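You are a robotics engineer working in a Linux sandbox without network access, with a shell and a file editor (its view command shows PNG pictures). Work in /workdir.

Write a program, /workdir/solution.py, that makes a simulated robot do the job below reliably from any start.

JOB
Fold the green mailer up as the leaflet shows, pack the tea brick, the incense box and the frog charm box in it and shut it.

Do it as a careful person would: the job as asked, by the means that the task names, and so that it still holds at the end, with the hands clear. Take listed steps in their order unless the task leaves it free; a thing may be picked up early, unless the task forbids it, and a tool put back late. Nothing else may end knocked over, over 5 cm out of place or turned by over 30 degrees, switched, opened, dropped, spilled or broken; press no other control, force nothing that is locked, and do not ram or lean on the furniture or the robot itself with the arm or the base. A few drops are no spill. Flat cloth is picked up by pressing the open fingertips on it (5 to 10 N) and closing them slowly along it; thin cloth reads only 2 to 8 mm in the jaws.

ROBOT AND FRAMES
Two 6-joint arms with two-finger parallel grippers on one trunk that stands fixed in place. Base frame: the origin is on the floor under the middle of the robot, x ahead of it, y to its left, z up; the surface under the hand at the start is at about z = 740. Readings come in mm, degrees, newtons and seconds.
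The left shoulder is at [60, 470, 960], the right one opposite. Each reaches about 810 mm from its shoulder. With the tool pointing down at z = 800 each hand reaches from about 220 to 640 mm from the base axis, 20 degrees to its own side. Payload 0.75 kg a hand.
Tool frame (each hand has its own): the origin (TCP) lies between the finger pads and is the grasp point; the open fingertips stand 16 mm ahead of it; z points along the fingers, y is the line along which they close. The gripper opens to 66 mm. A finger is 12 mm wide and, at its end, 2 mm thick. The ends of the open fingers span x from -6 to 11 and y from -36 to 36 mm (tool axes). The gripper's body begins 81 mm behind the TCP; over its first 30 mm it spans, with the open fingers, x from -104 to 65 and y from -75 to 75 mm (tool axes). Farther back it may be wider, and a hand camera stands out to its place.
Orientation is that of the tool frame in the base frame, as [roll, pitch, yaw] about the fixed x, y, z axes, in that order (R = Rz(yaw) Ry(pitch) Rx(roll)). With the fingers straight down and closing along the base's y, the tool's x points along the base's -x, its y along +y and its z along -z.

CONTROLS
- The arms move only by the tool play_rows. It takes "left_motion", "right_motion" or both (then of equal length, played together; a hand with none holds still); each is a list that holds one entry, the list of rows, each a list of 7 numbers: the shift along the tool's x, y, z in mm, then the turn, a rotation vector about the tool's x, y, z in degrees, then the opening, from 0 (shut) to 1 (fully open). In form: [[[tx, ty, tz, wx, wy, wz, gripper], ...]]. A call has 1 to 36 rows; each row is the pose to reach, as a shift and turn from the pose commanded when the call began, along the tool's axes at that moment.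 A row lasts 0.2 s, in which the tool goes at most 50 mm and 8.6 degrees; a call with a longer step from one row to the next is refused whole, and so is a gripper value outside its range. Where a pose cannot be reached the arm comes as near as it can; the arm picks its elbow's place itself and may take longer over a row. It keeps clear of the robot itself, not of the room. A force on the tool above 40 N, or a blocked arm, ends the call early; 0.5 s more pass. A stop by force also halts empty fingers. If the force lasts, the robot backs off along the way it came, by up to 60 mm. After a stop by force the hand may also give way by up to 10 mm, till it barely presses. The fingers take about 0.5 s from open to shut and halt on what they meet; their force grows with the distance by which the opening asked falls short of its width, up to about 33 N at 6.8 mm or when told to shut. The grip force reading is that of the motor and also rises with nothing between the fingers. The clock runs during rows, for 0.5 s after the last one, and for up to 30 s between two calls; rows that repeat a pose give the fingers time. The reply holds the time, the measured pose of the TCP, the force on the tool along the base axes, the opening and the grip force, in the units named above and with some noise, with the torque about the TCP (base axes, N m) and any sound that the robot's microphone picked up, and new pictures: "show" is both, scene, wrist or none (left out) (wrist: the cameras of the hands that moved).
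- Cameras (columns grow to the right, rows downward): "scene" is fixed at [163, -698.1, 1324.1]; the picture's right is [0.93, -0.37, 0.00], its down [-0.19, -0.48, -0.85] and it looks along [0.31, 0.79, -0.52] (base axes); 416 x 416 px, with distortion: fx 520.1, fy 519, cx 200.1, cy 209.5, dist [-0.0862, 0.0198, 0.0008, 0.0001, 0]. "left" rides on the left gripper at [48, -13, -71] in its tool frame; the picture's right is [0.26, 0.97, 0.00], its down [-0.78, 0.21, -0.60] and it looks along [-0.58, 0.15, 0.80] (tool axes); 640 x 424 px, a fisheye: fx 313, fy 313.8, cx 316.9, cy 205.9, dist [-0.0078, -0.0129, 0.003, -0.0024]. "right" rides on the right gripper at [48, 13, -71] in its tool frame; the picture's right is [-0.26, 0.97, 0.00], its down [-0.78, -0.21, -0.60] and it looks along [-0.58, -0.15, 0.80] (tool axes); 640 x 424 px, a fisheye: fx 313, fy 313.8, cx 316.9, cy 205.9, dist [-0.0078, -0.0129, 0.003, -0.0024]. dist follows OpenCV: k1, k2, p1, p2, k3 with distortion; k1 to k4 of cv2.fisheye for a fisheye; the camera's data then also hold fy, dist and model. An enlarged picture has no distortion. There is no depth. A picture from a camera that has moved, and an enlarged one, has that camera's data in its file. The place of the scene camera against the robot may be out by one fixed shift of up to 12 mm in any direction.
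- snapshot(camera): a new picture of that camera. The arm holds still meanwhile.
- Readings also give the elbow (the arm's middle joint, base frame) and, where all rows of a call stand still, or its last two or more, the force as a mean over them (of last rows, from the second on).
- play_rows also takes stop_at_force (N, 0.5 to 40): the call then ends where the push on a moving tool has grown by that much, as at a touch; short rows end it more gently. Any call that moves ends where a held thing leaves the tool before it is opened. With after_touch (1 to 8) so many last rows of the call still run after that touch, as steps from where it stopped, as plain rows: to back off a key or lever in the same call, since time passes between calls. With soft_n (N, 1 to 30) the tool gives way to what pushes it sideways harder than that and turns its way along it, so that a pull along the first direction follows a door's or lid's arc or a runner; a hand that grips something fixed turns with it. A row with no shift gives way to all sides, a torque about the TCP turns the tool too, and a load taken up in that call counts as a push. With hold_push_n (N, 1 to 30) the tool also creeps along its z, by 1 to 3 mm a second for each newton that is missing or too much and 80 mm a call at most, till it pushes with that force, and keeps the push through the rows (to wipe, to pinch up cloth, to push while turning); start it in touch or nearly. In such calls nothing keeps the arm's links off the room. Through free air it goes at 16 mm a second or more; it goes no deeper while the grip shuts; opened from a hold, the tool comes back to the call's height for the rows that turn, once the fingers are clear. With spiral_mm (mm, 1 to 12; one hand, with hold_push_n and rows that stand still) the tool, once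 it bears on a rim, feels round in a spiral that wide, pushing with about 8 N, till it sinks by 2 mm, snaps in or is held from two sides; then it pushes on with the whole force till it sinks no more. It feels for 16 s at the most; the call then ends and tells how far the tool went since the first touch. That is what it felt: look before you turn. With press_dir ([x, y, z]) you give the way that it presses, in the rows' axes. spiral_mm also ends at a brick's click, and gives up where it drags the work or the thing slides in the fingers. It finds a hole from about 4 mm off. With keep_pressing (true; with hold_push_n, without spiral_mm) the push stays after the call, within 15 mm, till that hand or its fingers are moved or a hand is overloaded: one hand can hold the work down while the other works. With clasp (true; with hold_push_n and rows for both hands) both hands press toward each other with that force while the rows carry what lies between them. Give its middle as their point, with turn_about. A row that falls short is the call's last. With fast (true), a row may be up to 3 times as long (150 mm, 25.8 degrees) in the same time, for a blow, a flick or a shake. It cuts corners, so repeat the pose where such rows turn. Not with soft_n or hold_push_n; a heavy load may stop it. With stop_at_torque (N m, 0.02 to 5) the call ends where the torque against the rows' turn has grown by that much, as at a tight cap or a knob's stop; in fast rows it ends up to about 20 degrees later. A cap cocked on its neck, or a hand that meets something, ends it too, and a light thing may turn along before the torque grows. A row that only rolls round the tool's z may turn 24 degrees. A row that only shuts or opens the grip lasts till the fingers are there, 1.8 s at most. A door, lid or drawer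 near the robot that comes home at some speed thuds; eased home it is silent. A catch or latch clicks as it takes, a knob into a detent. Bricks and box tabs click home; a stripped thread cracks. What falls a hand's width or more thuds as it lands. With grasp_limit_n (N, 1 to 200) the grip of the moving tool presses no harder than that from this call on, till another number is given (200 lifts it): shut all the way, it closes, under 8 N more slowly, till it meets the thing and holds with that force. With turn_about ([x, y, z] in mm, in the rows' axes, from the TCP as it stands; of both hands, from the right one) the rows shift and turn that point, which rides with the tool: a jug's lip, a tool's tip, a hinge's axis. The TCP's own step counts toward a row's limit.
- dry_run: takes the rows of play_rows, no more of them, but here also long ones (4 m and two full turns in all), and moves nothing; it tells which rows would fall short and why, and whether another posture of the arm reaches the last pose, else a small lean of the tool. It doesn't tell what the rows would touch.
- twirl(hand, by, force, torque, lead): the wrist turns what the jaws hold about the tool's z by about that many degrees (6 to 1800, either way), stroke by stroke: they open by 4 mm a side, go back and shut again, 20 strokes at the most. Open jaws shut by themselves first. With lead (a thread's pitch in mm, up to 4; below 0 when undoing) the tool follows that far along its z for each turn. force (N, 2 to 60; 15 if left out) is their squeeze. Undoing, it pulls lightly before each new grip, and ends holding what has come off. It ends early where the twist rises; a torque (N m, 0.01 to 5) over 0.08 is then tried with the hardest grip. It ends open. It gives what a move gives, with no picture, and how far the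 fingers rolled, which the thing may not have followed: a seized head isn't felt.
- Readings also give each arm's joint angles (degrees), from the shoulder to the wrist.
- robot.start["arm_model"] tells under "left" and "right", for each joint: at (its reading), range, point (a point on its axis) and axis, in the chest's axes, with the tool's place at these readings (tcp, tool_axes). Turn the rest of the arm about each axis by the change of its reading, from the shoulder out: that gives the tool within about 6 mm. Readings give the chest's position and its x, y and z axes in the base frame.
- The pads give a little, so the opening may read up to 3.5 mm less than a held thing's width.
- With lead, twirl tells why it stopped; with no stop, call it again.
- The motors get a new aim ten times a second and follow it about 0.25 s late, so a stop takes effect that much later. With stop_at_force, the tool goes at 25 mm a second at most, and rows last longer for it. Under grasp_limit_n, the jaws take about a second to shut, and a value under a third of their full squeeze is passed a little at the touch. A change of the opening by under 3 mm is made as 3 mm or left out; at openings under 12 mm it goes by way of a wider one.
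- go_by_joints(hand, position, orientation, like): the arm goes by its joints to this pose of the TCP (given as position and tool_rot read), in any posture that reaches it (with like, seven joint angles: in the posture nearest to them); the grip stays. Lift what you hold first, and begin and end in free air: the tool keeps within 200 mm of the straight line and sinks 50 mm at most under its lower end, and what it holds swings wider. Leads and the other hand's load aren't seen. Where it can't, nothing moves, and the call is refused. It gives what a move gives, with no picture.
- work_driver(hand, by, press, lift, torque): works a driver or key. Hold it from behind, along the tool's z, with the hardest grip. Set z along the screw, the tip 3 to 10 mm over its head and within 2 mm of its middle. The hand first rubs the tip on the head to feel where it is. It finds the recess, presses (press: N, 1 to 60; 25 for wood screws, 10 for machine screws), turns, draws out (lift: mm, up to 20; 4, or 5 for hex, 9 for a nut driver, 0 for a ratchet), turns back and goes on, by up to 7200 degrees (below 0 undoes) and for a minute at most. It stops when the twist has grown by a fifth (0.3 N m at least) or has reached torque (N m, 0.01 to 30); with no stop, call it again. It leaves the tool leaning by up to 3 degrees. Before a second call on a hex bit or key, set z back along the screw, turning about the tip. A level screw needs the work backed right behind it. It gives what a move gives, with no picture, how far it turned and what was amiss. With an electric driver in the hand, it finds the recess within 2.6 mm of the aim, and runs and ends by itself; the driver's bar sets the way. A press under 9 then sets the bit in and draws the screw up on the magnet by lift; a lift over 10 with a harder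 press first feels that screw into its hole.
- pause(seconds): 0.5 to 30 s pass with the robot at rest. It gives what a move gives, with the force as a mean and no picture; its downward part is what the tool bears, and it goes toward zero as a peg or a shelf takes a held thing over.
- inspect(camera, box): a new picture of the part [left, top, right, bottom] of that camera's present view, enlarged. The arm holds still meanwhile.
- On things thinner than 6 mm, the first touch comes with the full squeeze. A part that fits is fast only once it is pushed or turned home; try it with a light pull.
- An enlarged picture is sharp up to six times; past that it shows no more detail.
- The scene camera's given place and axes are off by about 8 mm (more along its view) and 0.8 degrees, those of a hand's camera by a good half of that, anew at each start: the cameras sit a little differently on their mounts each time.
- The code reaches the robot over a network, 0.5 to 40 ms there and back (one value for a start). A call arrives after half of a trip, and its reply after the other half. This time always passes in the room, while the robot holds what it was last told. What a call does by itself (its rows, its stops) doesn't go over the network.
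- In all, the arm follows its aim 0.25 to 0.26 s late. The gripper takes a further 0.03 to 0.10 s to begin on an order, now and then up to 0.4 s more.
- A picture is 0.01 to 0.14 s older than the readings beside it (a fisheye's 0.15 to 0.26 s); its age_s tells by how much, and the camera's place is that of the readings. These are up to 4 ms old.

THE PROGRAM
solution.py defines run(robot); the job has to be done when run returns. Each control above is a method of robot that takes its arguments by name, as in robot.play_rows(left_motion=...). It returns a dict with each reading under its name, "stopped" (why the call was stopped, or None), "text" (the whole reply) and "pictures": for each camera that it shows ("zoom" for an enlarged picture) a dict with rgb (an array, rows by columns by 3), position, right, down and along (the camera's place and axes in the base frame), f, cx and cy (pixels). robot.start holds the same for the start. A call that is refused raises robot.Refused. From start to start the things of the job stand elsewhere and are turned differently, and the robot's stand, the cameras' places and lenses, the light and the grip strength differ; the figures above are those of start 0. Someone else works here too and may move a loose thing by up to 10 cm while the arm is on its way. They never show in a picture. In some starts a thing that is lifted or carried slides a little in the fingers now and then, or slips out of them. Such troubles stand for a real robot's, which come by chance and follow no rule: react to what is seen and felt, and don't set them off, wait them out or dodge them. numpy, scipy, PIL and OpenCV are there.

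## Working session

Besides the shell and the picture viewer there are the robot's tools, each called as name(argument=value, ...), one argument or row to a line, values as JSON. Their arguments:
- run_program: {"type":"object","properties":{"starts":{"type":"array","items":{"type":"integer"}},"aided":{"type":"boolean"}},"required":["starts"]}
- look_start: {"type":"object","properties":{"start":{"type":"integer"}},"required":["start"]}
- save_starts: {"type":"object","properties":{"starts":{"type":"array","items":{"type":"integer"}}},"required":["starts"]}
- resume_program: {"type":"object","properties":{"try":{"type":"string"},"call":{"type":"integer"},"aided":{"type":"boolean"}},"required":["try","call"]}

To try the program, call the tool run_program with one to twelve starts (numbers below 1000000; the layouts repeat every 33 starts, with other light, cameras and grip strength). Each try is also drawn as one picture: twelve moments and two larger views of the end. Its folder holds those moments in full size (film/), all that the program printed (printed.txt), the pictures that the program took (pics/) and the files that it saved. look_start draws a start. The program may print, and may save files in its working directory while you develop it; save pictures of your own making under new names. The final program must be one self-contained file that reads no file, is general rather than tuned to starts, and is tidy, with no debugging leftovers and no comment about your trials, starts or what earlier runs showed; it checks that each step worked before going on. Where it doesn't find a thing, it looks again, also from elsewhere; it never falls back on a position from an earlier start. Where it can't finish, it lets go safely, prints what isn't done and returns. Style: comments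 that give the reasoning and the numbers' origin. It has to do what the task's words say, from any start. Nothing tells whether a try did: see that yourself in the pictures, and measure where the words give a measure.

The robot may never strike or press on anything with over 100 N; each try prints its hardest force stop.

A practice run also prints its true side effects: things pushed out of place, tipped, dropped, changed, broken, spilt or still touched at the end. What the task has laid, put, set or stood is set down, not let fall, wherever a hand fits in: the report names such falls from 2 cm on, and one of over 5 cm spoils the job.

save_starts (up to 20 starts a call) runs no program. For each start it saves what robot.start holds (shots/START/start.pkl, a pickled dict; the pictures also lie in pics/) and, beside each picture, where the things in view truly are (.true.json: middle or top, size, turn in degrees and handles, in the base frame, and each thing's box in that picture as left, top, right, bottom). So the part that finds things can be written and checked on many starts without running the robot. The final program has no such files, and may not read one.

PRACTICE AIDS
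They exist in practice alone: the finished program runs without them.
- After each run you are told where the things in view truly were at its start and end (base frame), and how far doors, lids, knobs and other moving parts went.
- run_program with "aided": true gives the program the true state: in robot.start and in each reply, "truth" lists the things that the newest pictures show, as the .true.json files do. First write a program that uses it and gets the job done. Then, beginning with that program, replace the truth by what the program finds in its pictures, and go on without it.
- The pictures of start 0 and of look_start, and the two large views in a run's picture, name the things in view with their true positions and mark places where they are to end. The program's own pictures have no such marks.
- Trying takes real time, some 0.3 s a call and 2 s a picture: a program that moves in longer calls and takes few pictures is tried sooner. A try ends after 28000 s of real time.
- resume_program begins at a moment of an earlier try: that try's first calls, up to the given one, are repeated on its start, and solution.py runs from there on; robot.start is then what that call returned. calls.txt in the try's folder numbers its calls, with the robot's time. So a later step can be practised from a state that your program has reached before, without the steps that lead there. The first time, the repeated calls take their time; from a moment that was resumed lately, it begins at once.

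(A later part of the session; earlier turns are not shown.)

```bash
cd /workdir; echo == 8; W=170 dev/tr.sh 087_start8 | tail -22; echo == 14;  W=190 dev/tr.sh 087_start14 | awk '$1>85 && $1<135' ; W=190 dev/tr.sh 087_start14 | sed -n '/mark make_sides/,$p' | head -50
```

```text
== 8
100 # setting the tea brick aside 1 stage 1 [0] m 351 8 -45 
100 # setting the incense box aside 1 stage 1 [0] m 351 8 -45 
100 # setting the frog charm box aside 1 stage 1 [0] m 351 8 -45 
100 == mark make_room t 281.3
102 # lifting the front wall 1 stage 0 [0] m 351 8 -45 
114    loaded at -95 46 4 miss -2.0 0.8 -0.8 F -9 -0 7 gap 48.5 | oF 8 3 26 | 
115    up at -64 46 63 miss 4.8 0.9 6.6 F -10 -0 12 gap 42.8 | oF 8 3 26 | front=61
119 # lifting the front wall 1 stage 1 [1] m 352 11 -45 front=27
119 == mark front1 t 327.8
119 # raising the back wall -1 stage 0 [0, 0, 0] m 352 11 -45 
135    loaded at 256 22 4 miss 3.9 1.6 -0.8 F 13 0 8 gap 40.6 | oF -2 1 31 | 
136    up at 234 22 52 miss 4.2 1.8 -1.3 F 12 5 7 gap 40.3 | oF -3 -1 30 | tuck=51
140 # raising the back wall -1 stage 1 [1, 0, 0] m 356 8 -45 tuck=22
142 TROUBLE Trouble('no place to hold the blank') ['<lambda>:1670', 'lift_by:1136', 'pin:994']
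147 # raising the back wall -1 stage 1 [1, 1, 0] m 356 7 -45 
147 TROUBLE Trouble('no place to hold the blank') ['<lambda>:1670', 'lift_by:1136', 'pin:994']
147 # raising the back wall -1 stage 1 [1, 2, 0] m 356 7 -45 
147 TROUBLE Trouble('no place to hold the blank') ['<lambda>:1670', 'lift_by:1136', 'pin:994']
147 # raising the back wall -1 stage 1 [1, 3, 0] m 356 7 -45 
147 TROUBLE Trouble('no place to hold the blank') ['<lambda>:1670', 'lift_by:1136', 'pin:994']
147 # raising the back wall -1 stage 1 [1, 4, 0] m 356 7 -45 
147 TROUBLE Trouble('raising the back wall') ['trial:1836', 'raise_walls:1668', 'achieve:1609']
== 14
87    slid at 76 116 4 miss 3.7 -0.4 0.4 F 7 -0 13 gap 0.0 | oF -8 3 10 | 
94 # sliding the mailer into place 1 stage 1 [2] m 352 -9 44 
100 # setting the tea brick aside 1 stage 1 [0] m 352 -9 44 
100 # setting the incense box aside 1 stage 1 [0] m 352 -9 44 
100 # setting the frog charm box aside 1 stage 1 [0] m 352 -9 44 
100 == mark make_room t 276.5
102 # lifting the front wall -1 stage 0 [0] m 352 -9 44 
115    loaded at -97 46 3 miss -4.4 1.1 -0.5 F -19 2 9 gap 39.1 | oF 7 5 28 | 
116 ! ['stopped in row 5 (left hand): the force on the tool passed its limit at 40 N (the readings are from after the stop); the commanded pose is now the measured one']
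118 TROUBLE Trouble('a move was cut short: stopped in row 5 (left hand): the force on the tool passed its limit at 40 N (the readings are from after the stop); the commanded pose is now the 
126 # lifting the front wall -1 stage 0 [1] m 367 -1 46 
126 # sliding the mailer into place -1 stage 0 [0] m 367 -1 46 
126      slide [ 85. 115.   4.] [-0.3 -0.3 -0.9]
129      slide [   0. -115.    4.] [ 0.3  0.3 -0.9]
133    slid at 72 120 5 miss 1.5 -1.1 0.7 F 5 -3 10 gap 0.0 | oF 8 -4 15 | 
544 == mark make_sides t 1465.5
550 # packing the tea brick 1 stage 0 [0, 0] m 407 5 -0 
550      aside regrip tea brick
550      carry tea brick None 0
554    dragged at 131 276 20 miss 3.5 0.2 2.9 F 5 -1 9 gap 0.0 | m 418.3 1.3 -1.0 tea 131 274 8 -55/0 inc 197 -245 8 -14/0 fro 87 -312 8 1/0
562      carry tea brick left 26.5
567    gripped at 130 270 5 miss -0.9 -1.1 -0.1 F 0 -1 -1 gap 45.4 | m 418.3 1.3 -1.0 tea 127 271 9 -55/0 inc 197 -245 8 -14/0 fro 87 -312 8 1/0
568    carried at -19 270 29 miss -0.0 0.2 -0.4 F -0 -0 -1 gap 45.4 | m 418.1 1.4 -1.2 tea -24 270 33 0/1 inc 198 -244 8 -14/0 fro 88 -312 8 1/0
572      carry tea brick left 20.9
579    gripped at -17 270 6 miss 0.7 0.1 1.1 F -1 0 -0 gap 45.4 | m 418.1 1.4 -1.2 tea -23 270 9 0/0 inc 198 -244 8 -14/0 fro 88 -312 8 1/0
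580    carried at -13 272 26 miss -1.7 1.9 -2.7 F 1 -1 -2 gap 45.4 | m 418.1 1.4 -1.2 tea -18 272 29 0/0 inc 198 -244 8 -14/0 fro 88 -312 8 1/0
582    over at 7 18 83 miss -0.7 -0.3 -1.9 F 2 -4 -1 gap 45.4 | m 418.3 1.2 -1.1 tea 5 19 87 0/0 inc 197 -245 8 -14/0 fro 88 -312 8 1/0
584    down at 8 19 8 miss 0.4 1.5 -0.1 F -4 4 -0 gap 45.4 | m 418.4 1.2 -1.0 tea 6 20 12 0/0 inc 197 -245 8 -14/0 fro 87 -312 8 1/0
587    left at 8 17 96 miss -0.0 -0.7 2.6 F -2 2 0 gap 50.5 | m 418.3 1.2 -1.1 tea 5 19 11 0/0 inc 197 -245 8 -14/0 fro 88 -312 8 1/0
587 # packing the tea brick 1 stage 1 [1, 0] m 407 5 -1 
594    pushed at 8 17 9 miss 0.8 0.8 2.2 F 2 3 2 gap 0.0 | m 419.6 10.0 -1.4 tea 9 34 11 -4/0 inc 198 -252 8 -14/0 fro 88 -320 8 1/0
597    left at 8 1 92 miss -0.1 1.3 2.0 F 3 5 0 gap 65.8 | m 418.2 6.1 -1.3 tea 8 34 11 -4/0 inc 198 -249 8 -14/0 fro 89 -316 8 1/0
597 # packing the tea brick 1 stage 1 [1, 1] m 407 5 -1 
603    pushed at 12 16 10 miss 1.7 -0.2 2.8 F 1 3 -0 gap 0.0 | m 420.4 10.8 -1.0 tea 8 34 11 -3/0 inc 195 -254 8 -14/0 fro 85 -321 8 1/0
606    left at 8 2 95 miss -0.4 1.6 4.7 F -3 -6 -1 gap 65.8 | m 419.4 9.1 -1.0 tea 8 34 11 -3/0 inc 196 -253 8 -14/0 fro 86 -320 8 1/0
606 # packing the tea brick 1 stage 2 [1, 2] m 407 5 -1 lid=-0 tuck=3
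606 # packing the incense box 1 stage 0 [0, 0] m 407 5 -1 
608      aside regrip incense box
608      carry incense box None 0
612    dragged at 138 -262 18 miss 2.9 0.3 1.8 F 5 1 9 gap 0.0 | m 419.1 9.1 -0.8 tea 8 34 11 -3/0 inc 135 -271 8 -14/0 fro 85 -320 8 1/0
620      carry incense box right 18.9
626    gripped at 141 -263 5 miss 0.9 0.6 0.3 F 3 0 -1 gap 35.4 | m 419.3 9.0 -1.0 tea 8 34 11 -3/0 inc 134 -269 8 -12/0 fro 86 -320 8 1/0
627    carried at -11 -271 27 miss 0.4 -1.2 -1.9 F 0 -0 -0 gap 35.4 | m 419.1 9.1 -0.8 tea 8 34 11 -3/0 inc -18 -278 30 -0/0 fro 85 -320 8 1/0
631      carry incense box right 23.3
638    gripped at -8 -270 7 miss 1.2 -0.3 2.2 F -0 -1 0 gap 35.2 | m 419.1 9.1 -0.8 tea 8 34 11 -3/0 inc -16 -277 8 1/0 fro 85 -320 8 1/0
639    carried at -11 -270 28 miss 0.4 -0.3 -0.7 F 2 2 -2 gap 35.2 | m 419.1 9.1 -0.8 tea 8 34 11 -3/0 inc -18 -278 29 -0/0 fro 85 -320 8 1/0
641    over at 7 -23 84 miss -0.5 0.1 -0.8 F -1 -2 -1 gap 35.2 | m 419.4 9.1 -1.0 tea 8 34 11 -3/0 inc 3 -23 86 -0/0 fro 86 -320 8 1/0
643    down at 8 -23 9 miss 0.1 -0.1 0.9 F -1 -1 -0 gap 35.2 | m 419.4 9.0 -1.0 tea 8 34 11 -3/0 inc 3 -23 11 0/0 fro 86 -320 8 1/0
646    left at 8 -23 93 miss 0.0 -0.3 -0.4 F 5 6 -1 gap 40.4 | m 419.4 9.1 -1.0 tea 8 34 11 -3/0 inc 3 -23 11 -0/0 fro 86 -320 8 1/0
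646 # packing the incense box 1 stage 1 [1, 0] m 408 13 -0 
653    pushed at 5 -24 6 miss -0.3 1.6 -0.8 F -2 3 -1 gap 0.0 | m 422.2 -3.0 -0.8 tea 8 35 11 -3/0 inc 4 -34 11 5/0 fro 82 -308 8 1/0
656    left at 7 1 91 miss -0.6 1.0 0.6 F -3 3 -1 gap 66.0 | m 420.9 -0.1 -2.1 tea 8 35 11 -3/0 inc 5 -34 11 5/0 fro 90 -309 8 2/0
656 # packing the incense box 1 stage 1 [1, 1] m 408 13 -0 
662    pushed at 8 -24 5 miss -0.9 1.5 -2.1 F -2 3 -0 gap 0.0 | m 422.4 -3.2 -1.7 tea 9 35 11 -3/0 inc 5 -35 11 5/0 fro 87 -306 8 2/0
665    left at 8 0 90 miss -0.0 0.4 -0.5 F -1 -0 -1 gap 65.8 | m 421.6 -0.5 -2.9 tea 8 36 11 -3/0 inc 5 -34 11 5/0 fro 94 -307 8 3/0
665 # packing the incense box 1 stage 1 [1, 2] m 408 13 -0 
671    pushed at 10 -26 8 miss 1.9 0.2 1.3 F -1 2 1 gap 0.0 | m 423.4 -5.8 -2.2 tea 8 36 11 -4/0 inc 5 -34 11 4/0 fro 88 -303 8 2/0
674    left at 8 0 89 miss -0.5 0.2 -0.8 F -2 2 -1 gap 66.0 | m 421.7 -2.0 -3.3 tea 8 37 11 -4/0 inc 5 -35 11 5/0 fro 96 -305 8 3/0
674 # packing the incense box 1 stage 1 [1, 3] m 408 13 -0 
674 TROUBLE Trouble('packing the incense box') ['trial:1836', 'pack:1708', 'achieve:1609']
```

```bash
cd /workdir; cat > tmp/jump.py <<'E'
import pickle,glob,numpy as np
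for d in sorted(glob.glob('runs/081*')+glob.glob('runs/087*')):
    L=pickle.load(open(d+'/log.pkl','rb')); last={}; out=[]
    for e in L:
        for t in e.get('truth') or []:
            n=t['name']
            if n.startswith('green mailer ') or 'centre' not in t: continue
            c=np.array(t['centre'])
            if n in last and np.linalg.norm(c-last[n][0])>15:
                hands=min(np.linalg.norm(np.array(x[h+'_position'])-last[n][0]) for x in L[last[n][1]:e['n']+1] for h in('left','right') if h+'_position' in x)
                if hands>(230 if 'mailer' in n else 60): out.append(f"{n[:6]}@{last[n][1]}-{e['n']} {np.linalg.norm(c-last[n][0]):.0f}mm h{hands:.0f}")
            last[n]=c,e['n']
    print(d[5:],out)
E
python3 tmp/jump.py; grep -il "someone\|slid a little\|slipped" runs/087*/* 2>/dev/null | head; ls runs/087_start2
```

```text
runs/087_start10/solution.py
runs/087_start12/solution.py
runs/087_start14/solution.py
runs/087_start19/solution.py
runs/087_start2/solution.py
runs/087_start21/solution.py
runs/087_start25/solution.py
runs/087_start28/solution.py
runs/087_start31/solution.py
runs/087_start4/solution.py
calls.txt
film
film.png
log.pkl
marks.txt
pics
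printed.txt
solution.py
state_back.pkl
state_cal.pkl
state_close_lid.pkl
state_ears.pkl
state_fold_ears.pkl
state_front1.pkl
state_make_room.pkl
state_make_sides.pkl
state_pack.pkl
state_raise_walls.pkl
state_side-1.pkl
state_side1.pkl
state_square.pkl
state_tuck.pkl
state_wings.pkl
trace.txtTraceback (most recent call last):
  File "/workdir/tmp/jump.py", line 10, in <module>
    hands=min(np.linalg.norm(np.array(x[h+'_position'])-last[n][0]) for x in L[last[n][1]:e['n']+1] for h in('left','right') if h+'_position' in x)
ValueError: min() iterable argument is empty
```

View /workdir/start0/pics/000_scene.png

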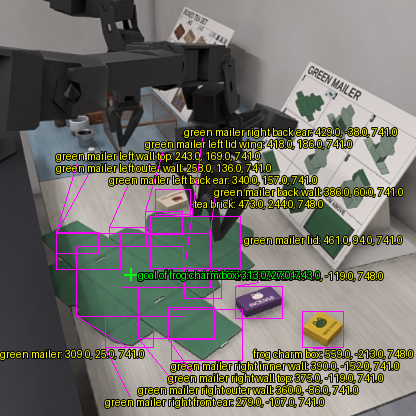

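```bash
cd /workdir; cat > tmp/jump.py <<'E'
import pickle,glob,numpy as np
for d in sorted(glob.glob('runs/081*')+glob.glob('runs/087*')):
    L=pickle.load(open(d+'/log.pkl','rb')); last={}; out=[]
    for k,e in enumerate(L):
        for t in e.get('truth') or []:
            n=t['name']
            if n.startswith('green mailer ') or 'centre' not in t: continue
            c=np.array(t['centre'])
            if n in last and np.linalg.norm(c-last[n][0])>15:
                hands=min([np.linalg.norm(np.array(x[h+'_position'])-last[n][0]) for x in L[last[n][1]:k+1] for h in('left','right') if h+'_position' in x]+[999])
                if hands>(130 if 'mailer' in n else 50): out.append(f"{n[:6]}@{last[n][1]}-{k} {np.linalg.norm(c-last[n][0]):.0f}mm h{hands:.0f}")
            last[n]=c,k
    print(d[5:],out)
E
python3 tmp/jump.py; echo == 28;  W=190 dev/tr.sh 087_start28 | sed -n '/mark make_sides/,$p' | head -12 | cut -c1-150
```

```text
081_start0 ['steppe@21-21 70mm h277', 'steppe@21-22 70mm h307', 'steppe@22-22 70mm h999', 'steppe@22-23 70mm h307', 'steppe@25-25 70mm h277', 'steppe@25-47 70mm h307', 'steppe@47-47 70mm h277', 'steppe@47-48 70mm h307', 'green @279-280 27mm h171']
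081_start1 ['steppe@3-3 70mm h266', 'steppe@3-4 70mm h285', 'steppe@19-19 70mm h267', 'steppe@19-20 70mm h286', 'steppe@20-20 70mm h999', 'steppe@20-21 70mm h286', 'steppe@21-21 70mm h267', 'steppe@21-22 70mm h286', 'steppe@22-22 70mm h999', 'steppe@22-23 70mm h286', 'steppe@25-25 70mm h267', 'steppe@25-43 70mm h286', 'steppe@47-47 70mm h267', 'steppe@47-48 70mm h286', 'green @269-270 15mm h174']
081_start14 ['steppe@21-21 70mm h298', 'steppe@21-22 70mm h336', 'steppe@22-22 70mm h999', 'steppe@22-23 70mm h336', 'steppe@25-25 70mm h298', 'steppe@25-47 70mm h336', 'steppe@47-47 70mm h297', 'steppe@47-48 70mm h336']
081_start17 []
081_start23 ['steppe@3-3 70mm h263', 'steppe@3-4 70mm h270', 'steppe@4-4 70mm h263', 'steppe@4-5 70mm h270', 'steppe@5-5 70mm h999', 'steppe@5-6 70mm h270', 'steppe@19-19 70mm h264', 'steppe@19-20 70mm h270', 'steppe@20-20 70mm h999', 'steppe@20-21 70mm h270', 'steppe@21-21 70mm h264', 'steppe@21-22 70mm h270', 'steppe@22-22 70mm h999', 'steppe@22-23 70mm h270', 'steppe@25-25 70mm h264', 'steppe@25-43 70mm h271', 'steppe@47-47 70mm h261', 'steppe@47-48 70mm h268', 'steppe@393-393 70mm h151']
081_start26 ['steppe@21-21 70mm h302', 'steppe@21-22 70mm h351', 'steppe@22-22 70mm h999', 'steppe@22-23 70mm h351', 'green @66-67 130mm h132', 'green @327-328 17mm h174']
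081_start3 ['steppe@21-21 70mm h299', 'steppe@21-22 70mm h338', 'steppe@22-22 70mm h999', 'steppe@22-23 70mm h338', 'steppe@25-25 70mm h299', 'steppe@25-47 70mm h337', 'steppe@47-47 70mm h298', 'steppe@47-48 70mm h337', 'green @311-312 16mm h170']
081_start7 ['steppe@3-3 70mm h277', 'steppe@3-4 70mm h308', 'steppe@21-21 70mm h278', 'steppe@21-22 70mm h308', 'steppe@22-22 70mm h999', 'steppe@22-23 70mm h308', 'steppe@25-25 70mm h278', 'steppe@25-47 70mm h307', 'steppe@47-47 70mm h277', 'steppe@47-48 70mm h307', 'green @310-311 26mm h170']
087_start10 ['steppe@3-3 70mm h264', 'steppe@3-19 70mm h283', 'steppe@21-21 70mm h265', 'steppe@21-22 70mm h284', 'steppe@22-22 70mm h999', 'steppe@22-23 70mm h285', 'steppe@25-25 70mm h265', 'steppe@25-47 70mm h284', 'steppe@47-47 70mm h265', 'steppe@47-56 70mm h273', 'tea br@529-530 258mm h255', 'incens@554-555 266mm h266', 'frog c@603-604 272mm h271', 'tea br@617-618 19mm h91', 'incens@617-618 21mm h96', 'frog c@617-618 20mm h101']
087_start12 ['steppe@3-3 70mm h249', 'steppe@3-4 70mm h282', 'steppe@4-4 70mm h249', 'steppe@4-5 70mm h282', 'steppe@5-5 70mm h999', 'steppe@5-12 70mm h282', 'steppe@12-12 70mm h250', 'steppe@12-13 70mm h283', 'steppe@13-13 70mm h999', 'steppe@13-19 70mm h283', 'steppe@19-19 70mm h250', 'steppe@19-20 70mm h283', 'steppe@20-20 70mm h999', 'steppe@20-21 70mm h284', 'steppe@21-21 70mm h250', 'steppe@21-22 70mm h284', 'steppe@22-22 70mm h999', 'steppe@22-23 70mm h284', 'steppe@23-23 70mm h250', 'steppe@23-24 70mm h284', 'steppe@24-24 70mm h999', 'steppe@24-25 70mm h284', 'steppe@25-25 70mm h250', 'steppe@25-47 70mm h281', 'steppe@47-47 70mm h248', 'steppe@47-48 70mm h281', 'steppe@48-48 70mm h248', 'steppe@48-73 70mm h281', 'green @321-322 20mm h175']
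087_start14 ['steppe@21-21 70mm h298', 'steppe@21-22 70mm h337', 'steppe@22-22 70mm h999', 'steppe@22-23 70mm h337', 'steppe@25-25 70mm h298', 'steppe@25-47 70mm h336', 'steppe@47-47 70mm h297', 'steppe@47-48 70mm h336', 'tea br@581-582 261mm h252', 'incens@640-641 262mm h258']
087_start19 ['steppe@21-21 70mm h268', 'steppe@21-22 70mm h287', 'steppe@22-22 70mm h999', 'steppe@22-23 70mm h287', 'steppe@25-25 70mm h268', 'steppe@25-47 70mm h285', 'steppe@47-47 70mm h266', 'steppe@47-48 70mm h285']
087_start2 ['steppe@3-3 70mm h271', 'steppe@3-4 70mm h313', 'steppe@21-21 70mm h273', 'steppe@21-22 70mm h315', 'steppe@22-22 70mm h999', 'steppe@22-23 70mm h315', 'steppe@23-23 70mm h273', 'steppe@23-24 70mm h315', 'steppe@24-24 70mm h999', 'steppe@24-25 70mm h315', 'steppe@25-25 70mm h273', 'steppe@25-47 70mm h314', 'steppe@47-47 70mm h272', 'steppe@47-48 70mm h314', 'steppe@48-48 70mm h272', 'green @68-69 132mm h142', 'green @299-300 18mm h171', 'tea br@522-523 258mm h264', 'incens@555-556 266mm h263', 'frog c@589-590 252mm h249']
087_start21 ['steppe@19-19 70mm h250', 'steppe@19-20 70mm h283', 'steppe@20-20 70mm h999', 'steppe@20-21 70mm h283', 'steppe@21-21 70mm h250', 'steppe@21-22 70mm h283', 'steppe@22-22 70mm h999', 'steppe@22-23 70mm h283', 'steppe@25-25 70mm h251', 'steppe@25-47 70mm h282', 'steppe@47-47 70mm h249', 'steppe@47-48 70mm h282', 'green @249-250 16mm h176']
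087_start25 ['steppe@3-3 70mm h272', 'steppe@3-4 70mm h314', 'steppe@21-21 70mm h272', 'steppe@21-22 70mm h314', 'steppe@22-22 70mm h999', 'steppe@22-23 70mm h314', 'steppe@25-25 70mm h272', 'steppe@25-47 70mm h314', 'steppe@47-47 70mm h272', 'steppe@47-48 70mm h314']
087_start28 ['steppe@3-3 70mm h249', 'steppe@3-4 70mm h282', 'steppe@19-19 70mm h249', 'steppe@19-20 70mm h282', 'steppe@20-20 70mm h999', 'steppe@20-21 70mm h282', 'steppe@21-21 70mm h249', 'steppe@21-22 70mm h282', 'steppe@22-22 70mm h999', 'steppe@22-23 70mm h283', 'steppe@25-25 70mm h250', 'steppe@25-47 70mm h283', 'steppe@47-47 70mm h249', 'steppe@47-48 70mm h283', 'tea br@550-551 259mm h260', 'tea br@584-585 39mm h110', 'incens@584-585 253mm h259']
087_start31 ['steppe@4-4 70mm h250', 'steppe@4-5 70mm h283', 'steppe@5-5 70mm h999', 'steppe@5-10 70mm h283', 'steppe@12-12 70mm h250', 'steppe@12-13 70mm h283', 'steppe@13-13 70mm h999', 'steppe@13-19 70mm h283', 'steppe@19-19 70mm h250', 'steppe@19-20 70mm h283', 'steppe@20-20 70mm h999', 'steppe@20-21 70mm h284', 'steppe@21-21 70mm h250', 'steppe@21-22 70mm h284', 'steppe@22-22 70mm h999', 'steppe@22-23 70mm h284', 'steppe@23-23 70mm h250', 'steppe@23-24 70mm h284', 'steppe@24-24 70mm h999', 'steppe@24-25 70mm h284', 'steppe@25-25 70mm h250', 'steppe@25-47 70mm h281', 'steppe@47-47 70mm h248', 'steppe@47-48 70mm h281', 'steppe@48-48 70mm h249', 'steppe@48-77 70mm h282', 'green @317-318 20mm h175']
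087_start4 ['steppe@3-3 70mm h298', 'steppe@3-4 70mm h337', 'steppe@21-21 70mm h299', 'steppe@21-22 70mm h337', 'steppe@22-22 70mm h999', 'steppe@22-23 70mm h337', 'steppe@25-25 70mm h299', 'steppe@25-47 70mm h336', 'steppe@47-47 70mm h297', 'steppe@47-48 70mm h336', 'green @286-287 16mm h172']
087_start5 ['steppe@3-3 70mm h249', 'steppe@3-4 70mm h282', 'steppe@19-19 70mm h250', 'steppe@19-20 70mm h283', 'steppe@20-20 70mm h999', 'steppe@20-21 70mm h283', 'steppe@21-21 70mm h251', 'steppe@21-22 70mm h283', 'steppe@22-22 70mm h999', 'steppe@22-23 70mm h284', 'steppe@23-23 70mm h251', 'steppe@23-24 70mm h284', 'steppe@24-24 70mm h999', 'steppe@24-25 70mm h284', 'steppe@25-25 70mm h251', 'steppe@25-47 70mm h282', 'steppe@47-47 70mm h249', 'steppe@47-48 70mm h282', 'steppe@48-48 70mm h250', 'steppe@48-85 70mm h283']
087_start8 ['steppe@3-3 70mm h266', 'steppe@3-4 70mm h286', 'steppe@19-19 70mm h267', 'steppe@19-20 70mm h287', 'steppe@20-20 70mm h999', 'steppe@20-21 70mm h287', 'steppe@21-21 70mm h268', 'steppe@21-22 70mm h287', 'steppe@22-22 70mm h999', 'steppe@22-23 70mm h287', 'steppe@23-23 70mm h268', 'steppe@23-24 70mm h287', 'steppe@24-24 70mm h999', 'steppe@24-25 70mm h287', 'steppe@25-25 70mm h268', 'steppe@25-45 70mm h287', 'steppe@47-47 70mm h265', 'steppe@47-48 70mm h285', 'steppe@48-48 70mm h266', 'steppe@48-51 70mm h285']
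== 28
526 == mark make_sides t 1394.9
532 # packing the tea brick 1 stage 0 [0, 0] m 413 13 5 S-=4
532      aside regrip tea brick
532      carry tea brick left 27.3
537    gripped at 146 229 5 miss 0.1 0.7 0.3 F -1 1 0 gap 45.5 | m 410.8 1.9 3.8 tea 151 227 9 -52/0 inc 99 -320 8 40/0 fro -144 -272 8 85/0
538    carried at -18 270 28 miss 0.7 0.3 -1.3 F 1 -1 -1 gap 45.5 | m 411.0 2.0 3.9 tea -12 273 30 0/0 inc 98 -320 8 40/0 fro -145 -272 8 85/0
542      carry tea brick left 20.1
547    gripped at -8 272 8 miss 0.2 0.1 2.7 F -0 0 0 gap 45.5 | m 411.0 2.0 3.9 tea -12 275 9 -1/0 inc 98 -320 8 40/0 fro -145 -272 8 85/0
548    carried at -11 271 28 miss 0.1 1.0 -0.6 F -0 -0 -3 gap 45.5 | m 411.0 2.0 3.9 tea -15 274 29 0/0 inc 98 -320 8 40/0 fro -145 -272 8 85/0
551    over at 8 19 84 miss -0.3 0.9 -1.2 F -2 1 -1 gap 45.5 | m 410.7 1.7 3.9 tea 5 21 83 0/0 inc 99 -320 8 40/0 fro -144 -272 8 85/0
553    down at 8 16 15 miss 0.4 -1.7 6.8 F -5 7 0 gap 45.5 | m 411.7 1.0 4.3 tea 5 20 15 -0/0 inc 95 -320 8 40/0 fro -147 -270 8 85/0
556    left at 9 18 95 miss 0.8 0.5 1.9 F 2 -2 -0 gap 50.6 | m 411.7 1.0 4.3 tea 6 20 11 -0/0 inc 95 -320 8 40/0 fro -147 -270 8 85/0
```

```bash
cd /workdir; cat > dev/ds.py <<'E'
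# dataset helpers: exec'd after the solution's source
import pickle,glob,sys,os,time
src=''.join(open(f).read() for f in sorted(glob.glob('/workdir/src/[a-s]_*.py')))+open('/workdir/src/z_dev.py').read()
open('/workdir/tmp/all_ds.py','w').write(src)
exec(compile(src,'/workdir/tmp/all_ds.py','exec'))
def sheet(ims,cols,width,path='/workdir/tmp/s.png'):
    ims=[cv2.resize(im,(width,int(width*im.shape[0]/im.shape[1])),interpolation=cv2.INTER_AREA) for im in ims]
    h=max(im.shape[0] for im in ims); out=np.zeros((h*-(-len(ims)//cols),width*cols,3),np.uint8)
    for k,im in enumerate(ims): out[k//cols*h:k//cols*h+im.shape[0],k%cols*width:(k%cols+1)*width]=im
    Image.fromarray(out).save(path)
def label(im,text):
    im=np.ascontiguousarray(im).copy(); cv2.putText(im,text,(4,22),0,.7,(255,255,0),2); return im
E
cat > tmp/a.py <<'E'
exec(open('/workdir/dev/ds.py').read())
L=pickle.load(open('runs/087_start2/log.pkl','rb'))
U=[(k,e) for k,e in enumerate(L) if 'use' in e]
print([(e['n'],e['use'][0][0]+str(e['use'][1:2] and e['use'][1])[:3]) for k,e in U])
print(L[0].keys()); print({k:(v.shape if hasattr(v,'shape') else v) for k,v in list(U[3][1]['pictures'].values())[0].items()})
E
python3 tmp/a.py; du -sh runs; df -h /workdir | tail -1; cat runs/087_start2/marks.txt | paste -sd' '
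```

```text
[(51, 'iinc'), (59, 'iinc'), (62, 'm2'), (76, 'm2'), (86, 'm2'), (88, 'i()'), (91, 'i()'), (94, 'm2'), (100, 'm1'), (114, 'm1'), (123, 'm1'), (135, 'm1'), (142, 'm1'), (160, 'm1'), (168, 'm1'), (177, 'm1'), (194, 'm2'), (206, 'm2'), (216, 'm1'), (225, 'm1'), (237, 'm1'), (243, 'm1'), (250, 'm1'), (260, 'm1'), (269, 'm1'), (275, 'm1'), (282, 'm1'), (292, 'm1'), (305, 'm2'), (312, 'm1'), (321, 'm1'), (331, 'm1'), (345, 'm1'), (354, 'm1'), (365, 'm1'), (374, 'm2'), (380, 'm1'), (399, 'm1'), (419, 'm2'), (425, 'm1'), (437, 'm1'), (447, 'm1'), (458, 'm1'), (467, 'm2'), (471, 'm1'), (490, 'm1'), (508, 'm2'), (510, 'i()'), (513, 'i()'), (517, 'itea'), (522, 'm1'), (528, 'itea'), (537, 'itea'), (546, 'itea'), (550, 'iinc'), (555, 'm1'), (561, 'iinc'), (570, 'iinc'), (579, 'iinc'), (584, 'ifro'), (589, 'm1'), (595, 'ifro'), (599, 'm2'), (603, 'm1'), (618, 'm2'), (622, 'm1'), (633, 'm2'), (637, 'm1'), (648, 'm2'), (653, 'm1'), (673, 'm2')]
dict_keys(['stopped', 'text', 'time', 'left_position', 'left_tool_rot', 'left_wrist_force', 'left_ft_torque', 'left_finger_gap', 'left_finger_force', 'left_joint angles', 'left_elbow', 'right_position', 'right_tool_rot', 'right_wrist_force', 'right_ft_torque', 'right_finger_gap', 'right_finger_force', 'right_joint angles', 'right_elbow', 'chest position', 'chest axes', 'truth', 'pictures', 'arm_model', 'control', 'n', 'side', 'off', 'mailer', 'items', 'arm'])
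{'position': (3,), 'right': (3,), 'down': (3,), 'along': (3,), 'f': 313.0, 'cx': 316.9, 'cy': 205.9, 'fy': 313.8, 'dist': (4,), 'model': 'fisheye', 'age_s': 0.217, 'rgb': (424, 640, 3)}
4.3G	runs
/dev/vda        252G  5.9G   76G   8% /
cal 47 make_room 92 front1 114 back 178 square 208 raise_walls 225 ears 292 fold_ears 292 side1 419 side-1 508 make_sides 508 pack 597 tuck 618 wings 648 close_lid 673
```

```bash
cd /workdir; cat > tmp/a.py <<'E'
exec(open('/workdir/dev/ds.py').read())
L=pickle.load(open('runs/087_start2/log.pkl','rb')); N={e['n']:e for e in L}
ims=[]
for n in(114,142,177,225,243,292,345,365,380,399,437,471,508,618,648,673):
    e=N[n]; (h,p),=e['pictures'].items(); ims.append(label(p['rgb'],f'{n} {h}'))
sheet(ims,4,480)
E
python3 tmp/a.py
```

```text
(no output)
```

View /workdir/tmp/s.png

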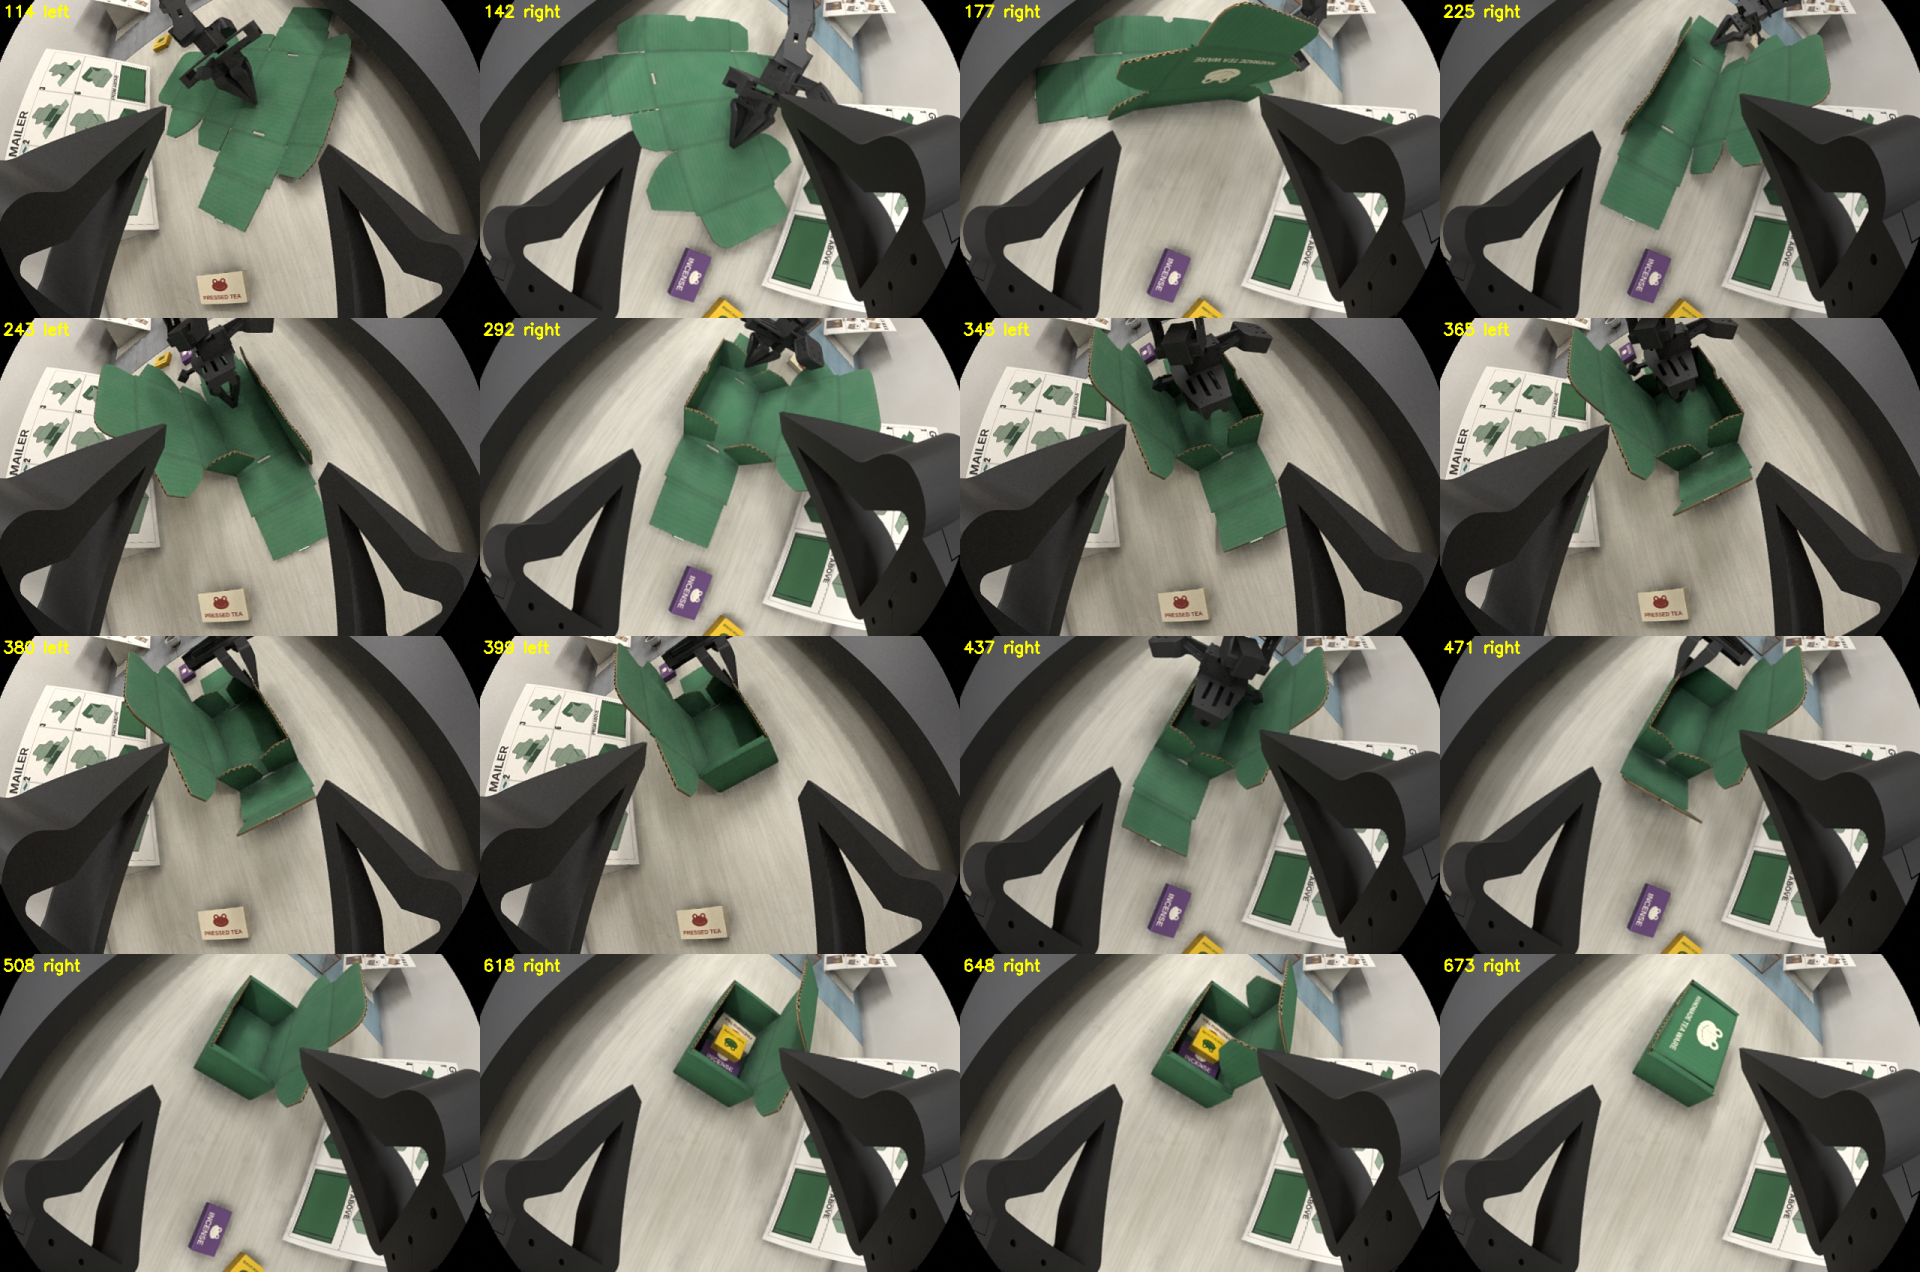

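```bash
cd /workdir; for s in 2 10; do W=200 dev/tr.sh 087_start$s | sed -n '/mark make_sides/,/mark pack/p' | grep -E "pushed|left at|down at|stage" | sed -E 's/ F [-0-9]+ [-0-9]+ [-0-9]+//; s/(inc|fro) [-0-9]+ -?[23][0-9][0-9] [^ ]+ [^ ]+//g' | cut -c1-150; done
```

```text
514 # packing the tea brick 1 stage 0 [0, 0] m 402 0 3 
525    down at 8 19 6 miss 0.3 0.7 -2.4 gap 45.5 | m 399.0 4.0 3.3 tea 6 19 12 -0/0  
528    left at 8 18 95 miss 0.3 -0.4 2.2 gap 50.3 | m 399.0 4.0 3.3 tea 6 19 11 -0/0  
528 # packing the tea brick 1 stage 1 [1, 0] m 402 0 3 
534    pushed at 9 16 11 miss 1.0 0.0 3.5 gap 0.0 | m 400.2 14.0 3.2 tea 9 31 11 -3/0  
537    left at 8 -1 91 miss 0.4 -0.6 0.8 gap 65.9 | m 400.4 13.8 3.0 tea 8 31 11 -3/0  
537 # packing the tea brick 1 stage 1 [1, 1] m 402 0 3 
543    pushed at 13 17 9 miss 1.1 0.9 2.3 gap 0.0 | m 400.8 17.2 3.1 tea 8 30 11 -3/0  
546    left at 8 -0 90 miss -0.1 -0.1 0.5 gap 65.9 | m 400.7 17.0 3.3 tea 8 31 11 -3/0  
546 # packing the tea brick 1 stage 2 [1, 2] m 402 0 3 
546 # packing the incense box 1 stage 0 [0, 0] m 402 0 3 
558    down at 9 -23 10 miss 1.1 0.1 2.2 gap 35.1 | m 400.8 17.0 3.2 tea 8 31 11 -3/0 inc 5 -23 11 1/0 
561    left at 9 -23 95 miss 0.7 -0.3 1.8 gap 40.3 | m 400.7 17.0 3.3 tea 8 31 11 -3/0 inc 5 -23 11 1/0 
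561 # packing the incense box 1 stage 1 [1, 0] m 405 13 3 
567    pushed at 10 -25 11 miss 3.1 0.7 3.8 gap 0.0 | m 404.8 2.0 3.2 tea 8 32 11 -3/0 inc 5 -30 11 3/0 
570    left at 8 1 90 miss 0.5 0.7 0.1 gap 65.9 | m 404.4 2.7 2.9 tea 8 32 11 -3/0 inc 5 -31 11 3/0 
570 # packing the incense box 1 stage 1 [1, 1] m 405 13 3 
576    pushed at 11 -26 11 miss 1.6 -0.4 3.9 gap 0.0 | m 405.8 -2.8 3.1 tea 8 32 11 -3/0 inc 6 -31 11 3/0 
579    left at 9 0 90 miss 0.6 0.2 -0.2 gap 65.9 | m 405.6 -2.8 3.0 tea 8 32 11 -3/0 inc 6 -31 11 3/0 
579 # packing the incense box 1 stage 2 [1, 2] m 405 13 3 
579 # packing the frog charm box 1 stage 0 [0] m 405 13 3 
592    down at 9 -4 25 miss 1.2 1.3 8.8 gap 43.3 | m 406.0 -2.6 3.1 tea 9 32 11 -3/0 inc 5 -31 11 3/0 fro 5 -5 28 2/2
595    left at 9 -5 103 miss 0.8 0.4 1.7 gap 47.4 | m 406.1 -2.7 3.0 tea 9 32 11 -3/0 inc 5 -31 11 3/0 fro 5 -5 28 2/2
595 # packing the frog charm box 1 stage 1 [1] m 409 -6 3 
521 # packing the tea brick 1 stage 0 [0, 0] m 405 1 1 
532    down at 8 19 6 miss 0.4 1.3 -2.0 gap 45.5 | m 403.8 1.4 1.9 tea 3 20 12 -1/0  
535    left at 9 17 96 miss 1.0 -0.7 3.2 gap 50.5 | m 403.7 1.4 1.8 tea 3 19 11 -1/0  
535 # packing the tea brick 1 stage 1 [1, 0] m 405 1 1 
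541    pushed at 7 16 10 miss 1.9 -0.2 2.7 gap 0.0 | m 406.4 15.0 1.6 tea 4 29 11 -4/0  
544    left at 8 0 89 miss -0.2 0.4 -0.7 gap 66.0 | m 406.3 14.8 1.8 tea 5 29 11 -4/0  
544 # packing the tea brick 1 stage 2 [1, 1] m 405 1 1 
544 # packing the incense box 1 stage 0 [0, 0] m 405 1 1 
557    down at 8 -25 7 miss -0.2 -2.2 -0.8 gap 35.3 | m 406.4 14.8 1.7 tea 4 29 11 -4/0 inc 8 -23 13 0/0 
560    left at 7 -23 94 miss -0.7 -0.1 1.2 gap 40.3 | m 406.3 14.8 1.8 tea 5 29 11 -4/0 inc 8 -23 11 0/0 
560 # packing the incense box 1 stage 1 [1, 0] m 407 15 1 
566    pushed at 14 -25 11 miss 3.4 0.5 3.9 gap 0.0 | m 411.8 -1.4 1.3 tea 5 41 11 -6/0 inc 10 -29 11 2/0 
569    left at 8 1 88 miss -0.1 1.2 -1.9 gap 66.0 | m 411.7 -1.3 1.3 tea 5 41 11 -6/0 inc 10 -29 11 2/0 
569 # packing the incense box 1 stage 1 [1, 1] m 407 15 1 
575    pushed at 17 -26 10 miss 1.0 0.2 3.3 gap 0.0 | m 413.2 -5.6 1.3 tea 6 42 11 -5/0 inc 9 -29 11 2/0 
578    left at 8 -0 89 miss 0.2 -0.2 -0.7 gap 66.0 | m 413.4 -5.6 1.7 tea 6 42 11 -6/0 inc 9 -29 11 1/0 
578 # packing the incense box 1 stage 2 [1, 2] m 407 15 1 
578 # packing the frog charm box 1 stage 0 [0] m 407 15 1 
596 # packing the frog charm box 1 stage 0 [1] m 415 -6 1 
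606    down at 9 -5 23 miss 0.7 0.4 6.6 gap 43.2 | m 413.4 -5.6 1.7 tea 6 42 11 -6/0 inc 10 -29 11 1/0 fro 3 -4 28 1/1
609    left at 8 -4 104 miss -0.1 0.8 2.8 gap 47.2 | m 413.3 -5.7 1.8 tea 6 43 11 -6/0 inc 10 -29 11 1/0 fro 5 -3 28 1/1
609 # packing the frog charm box 1 stage 1 [2] m 414 -7 1 
```

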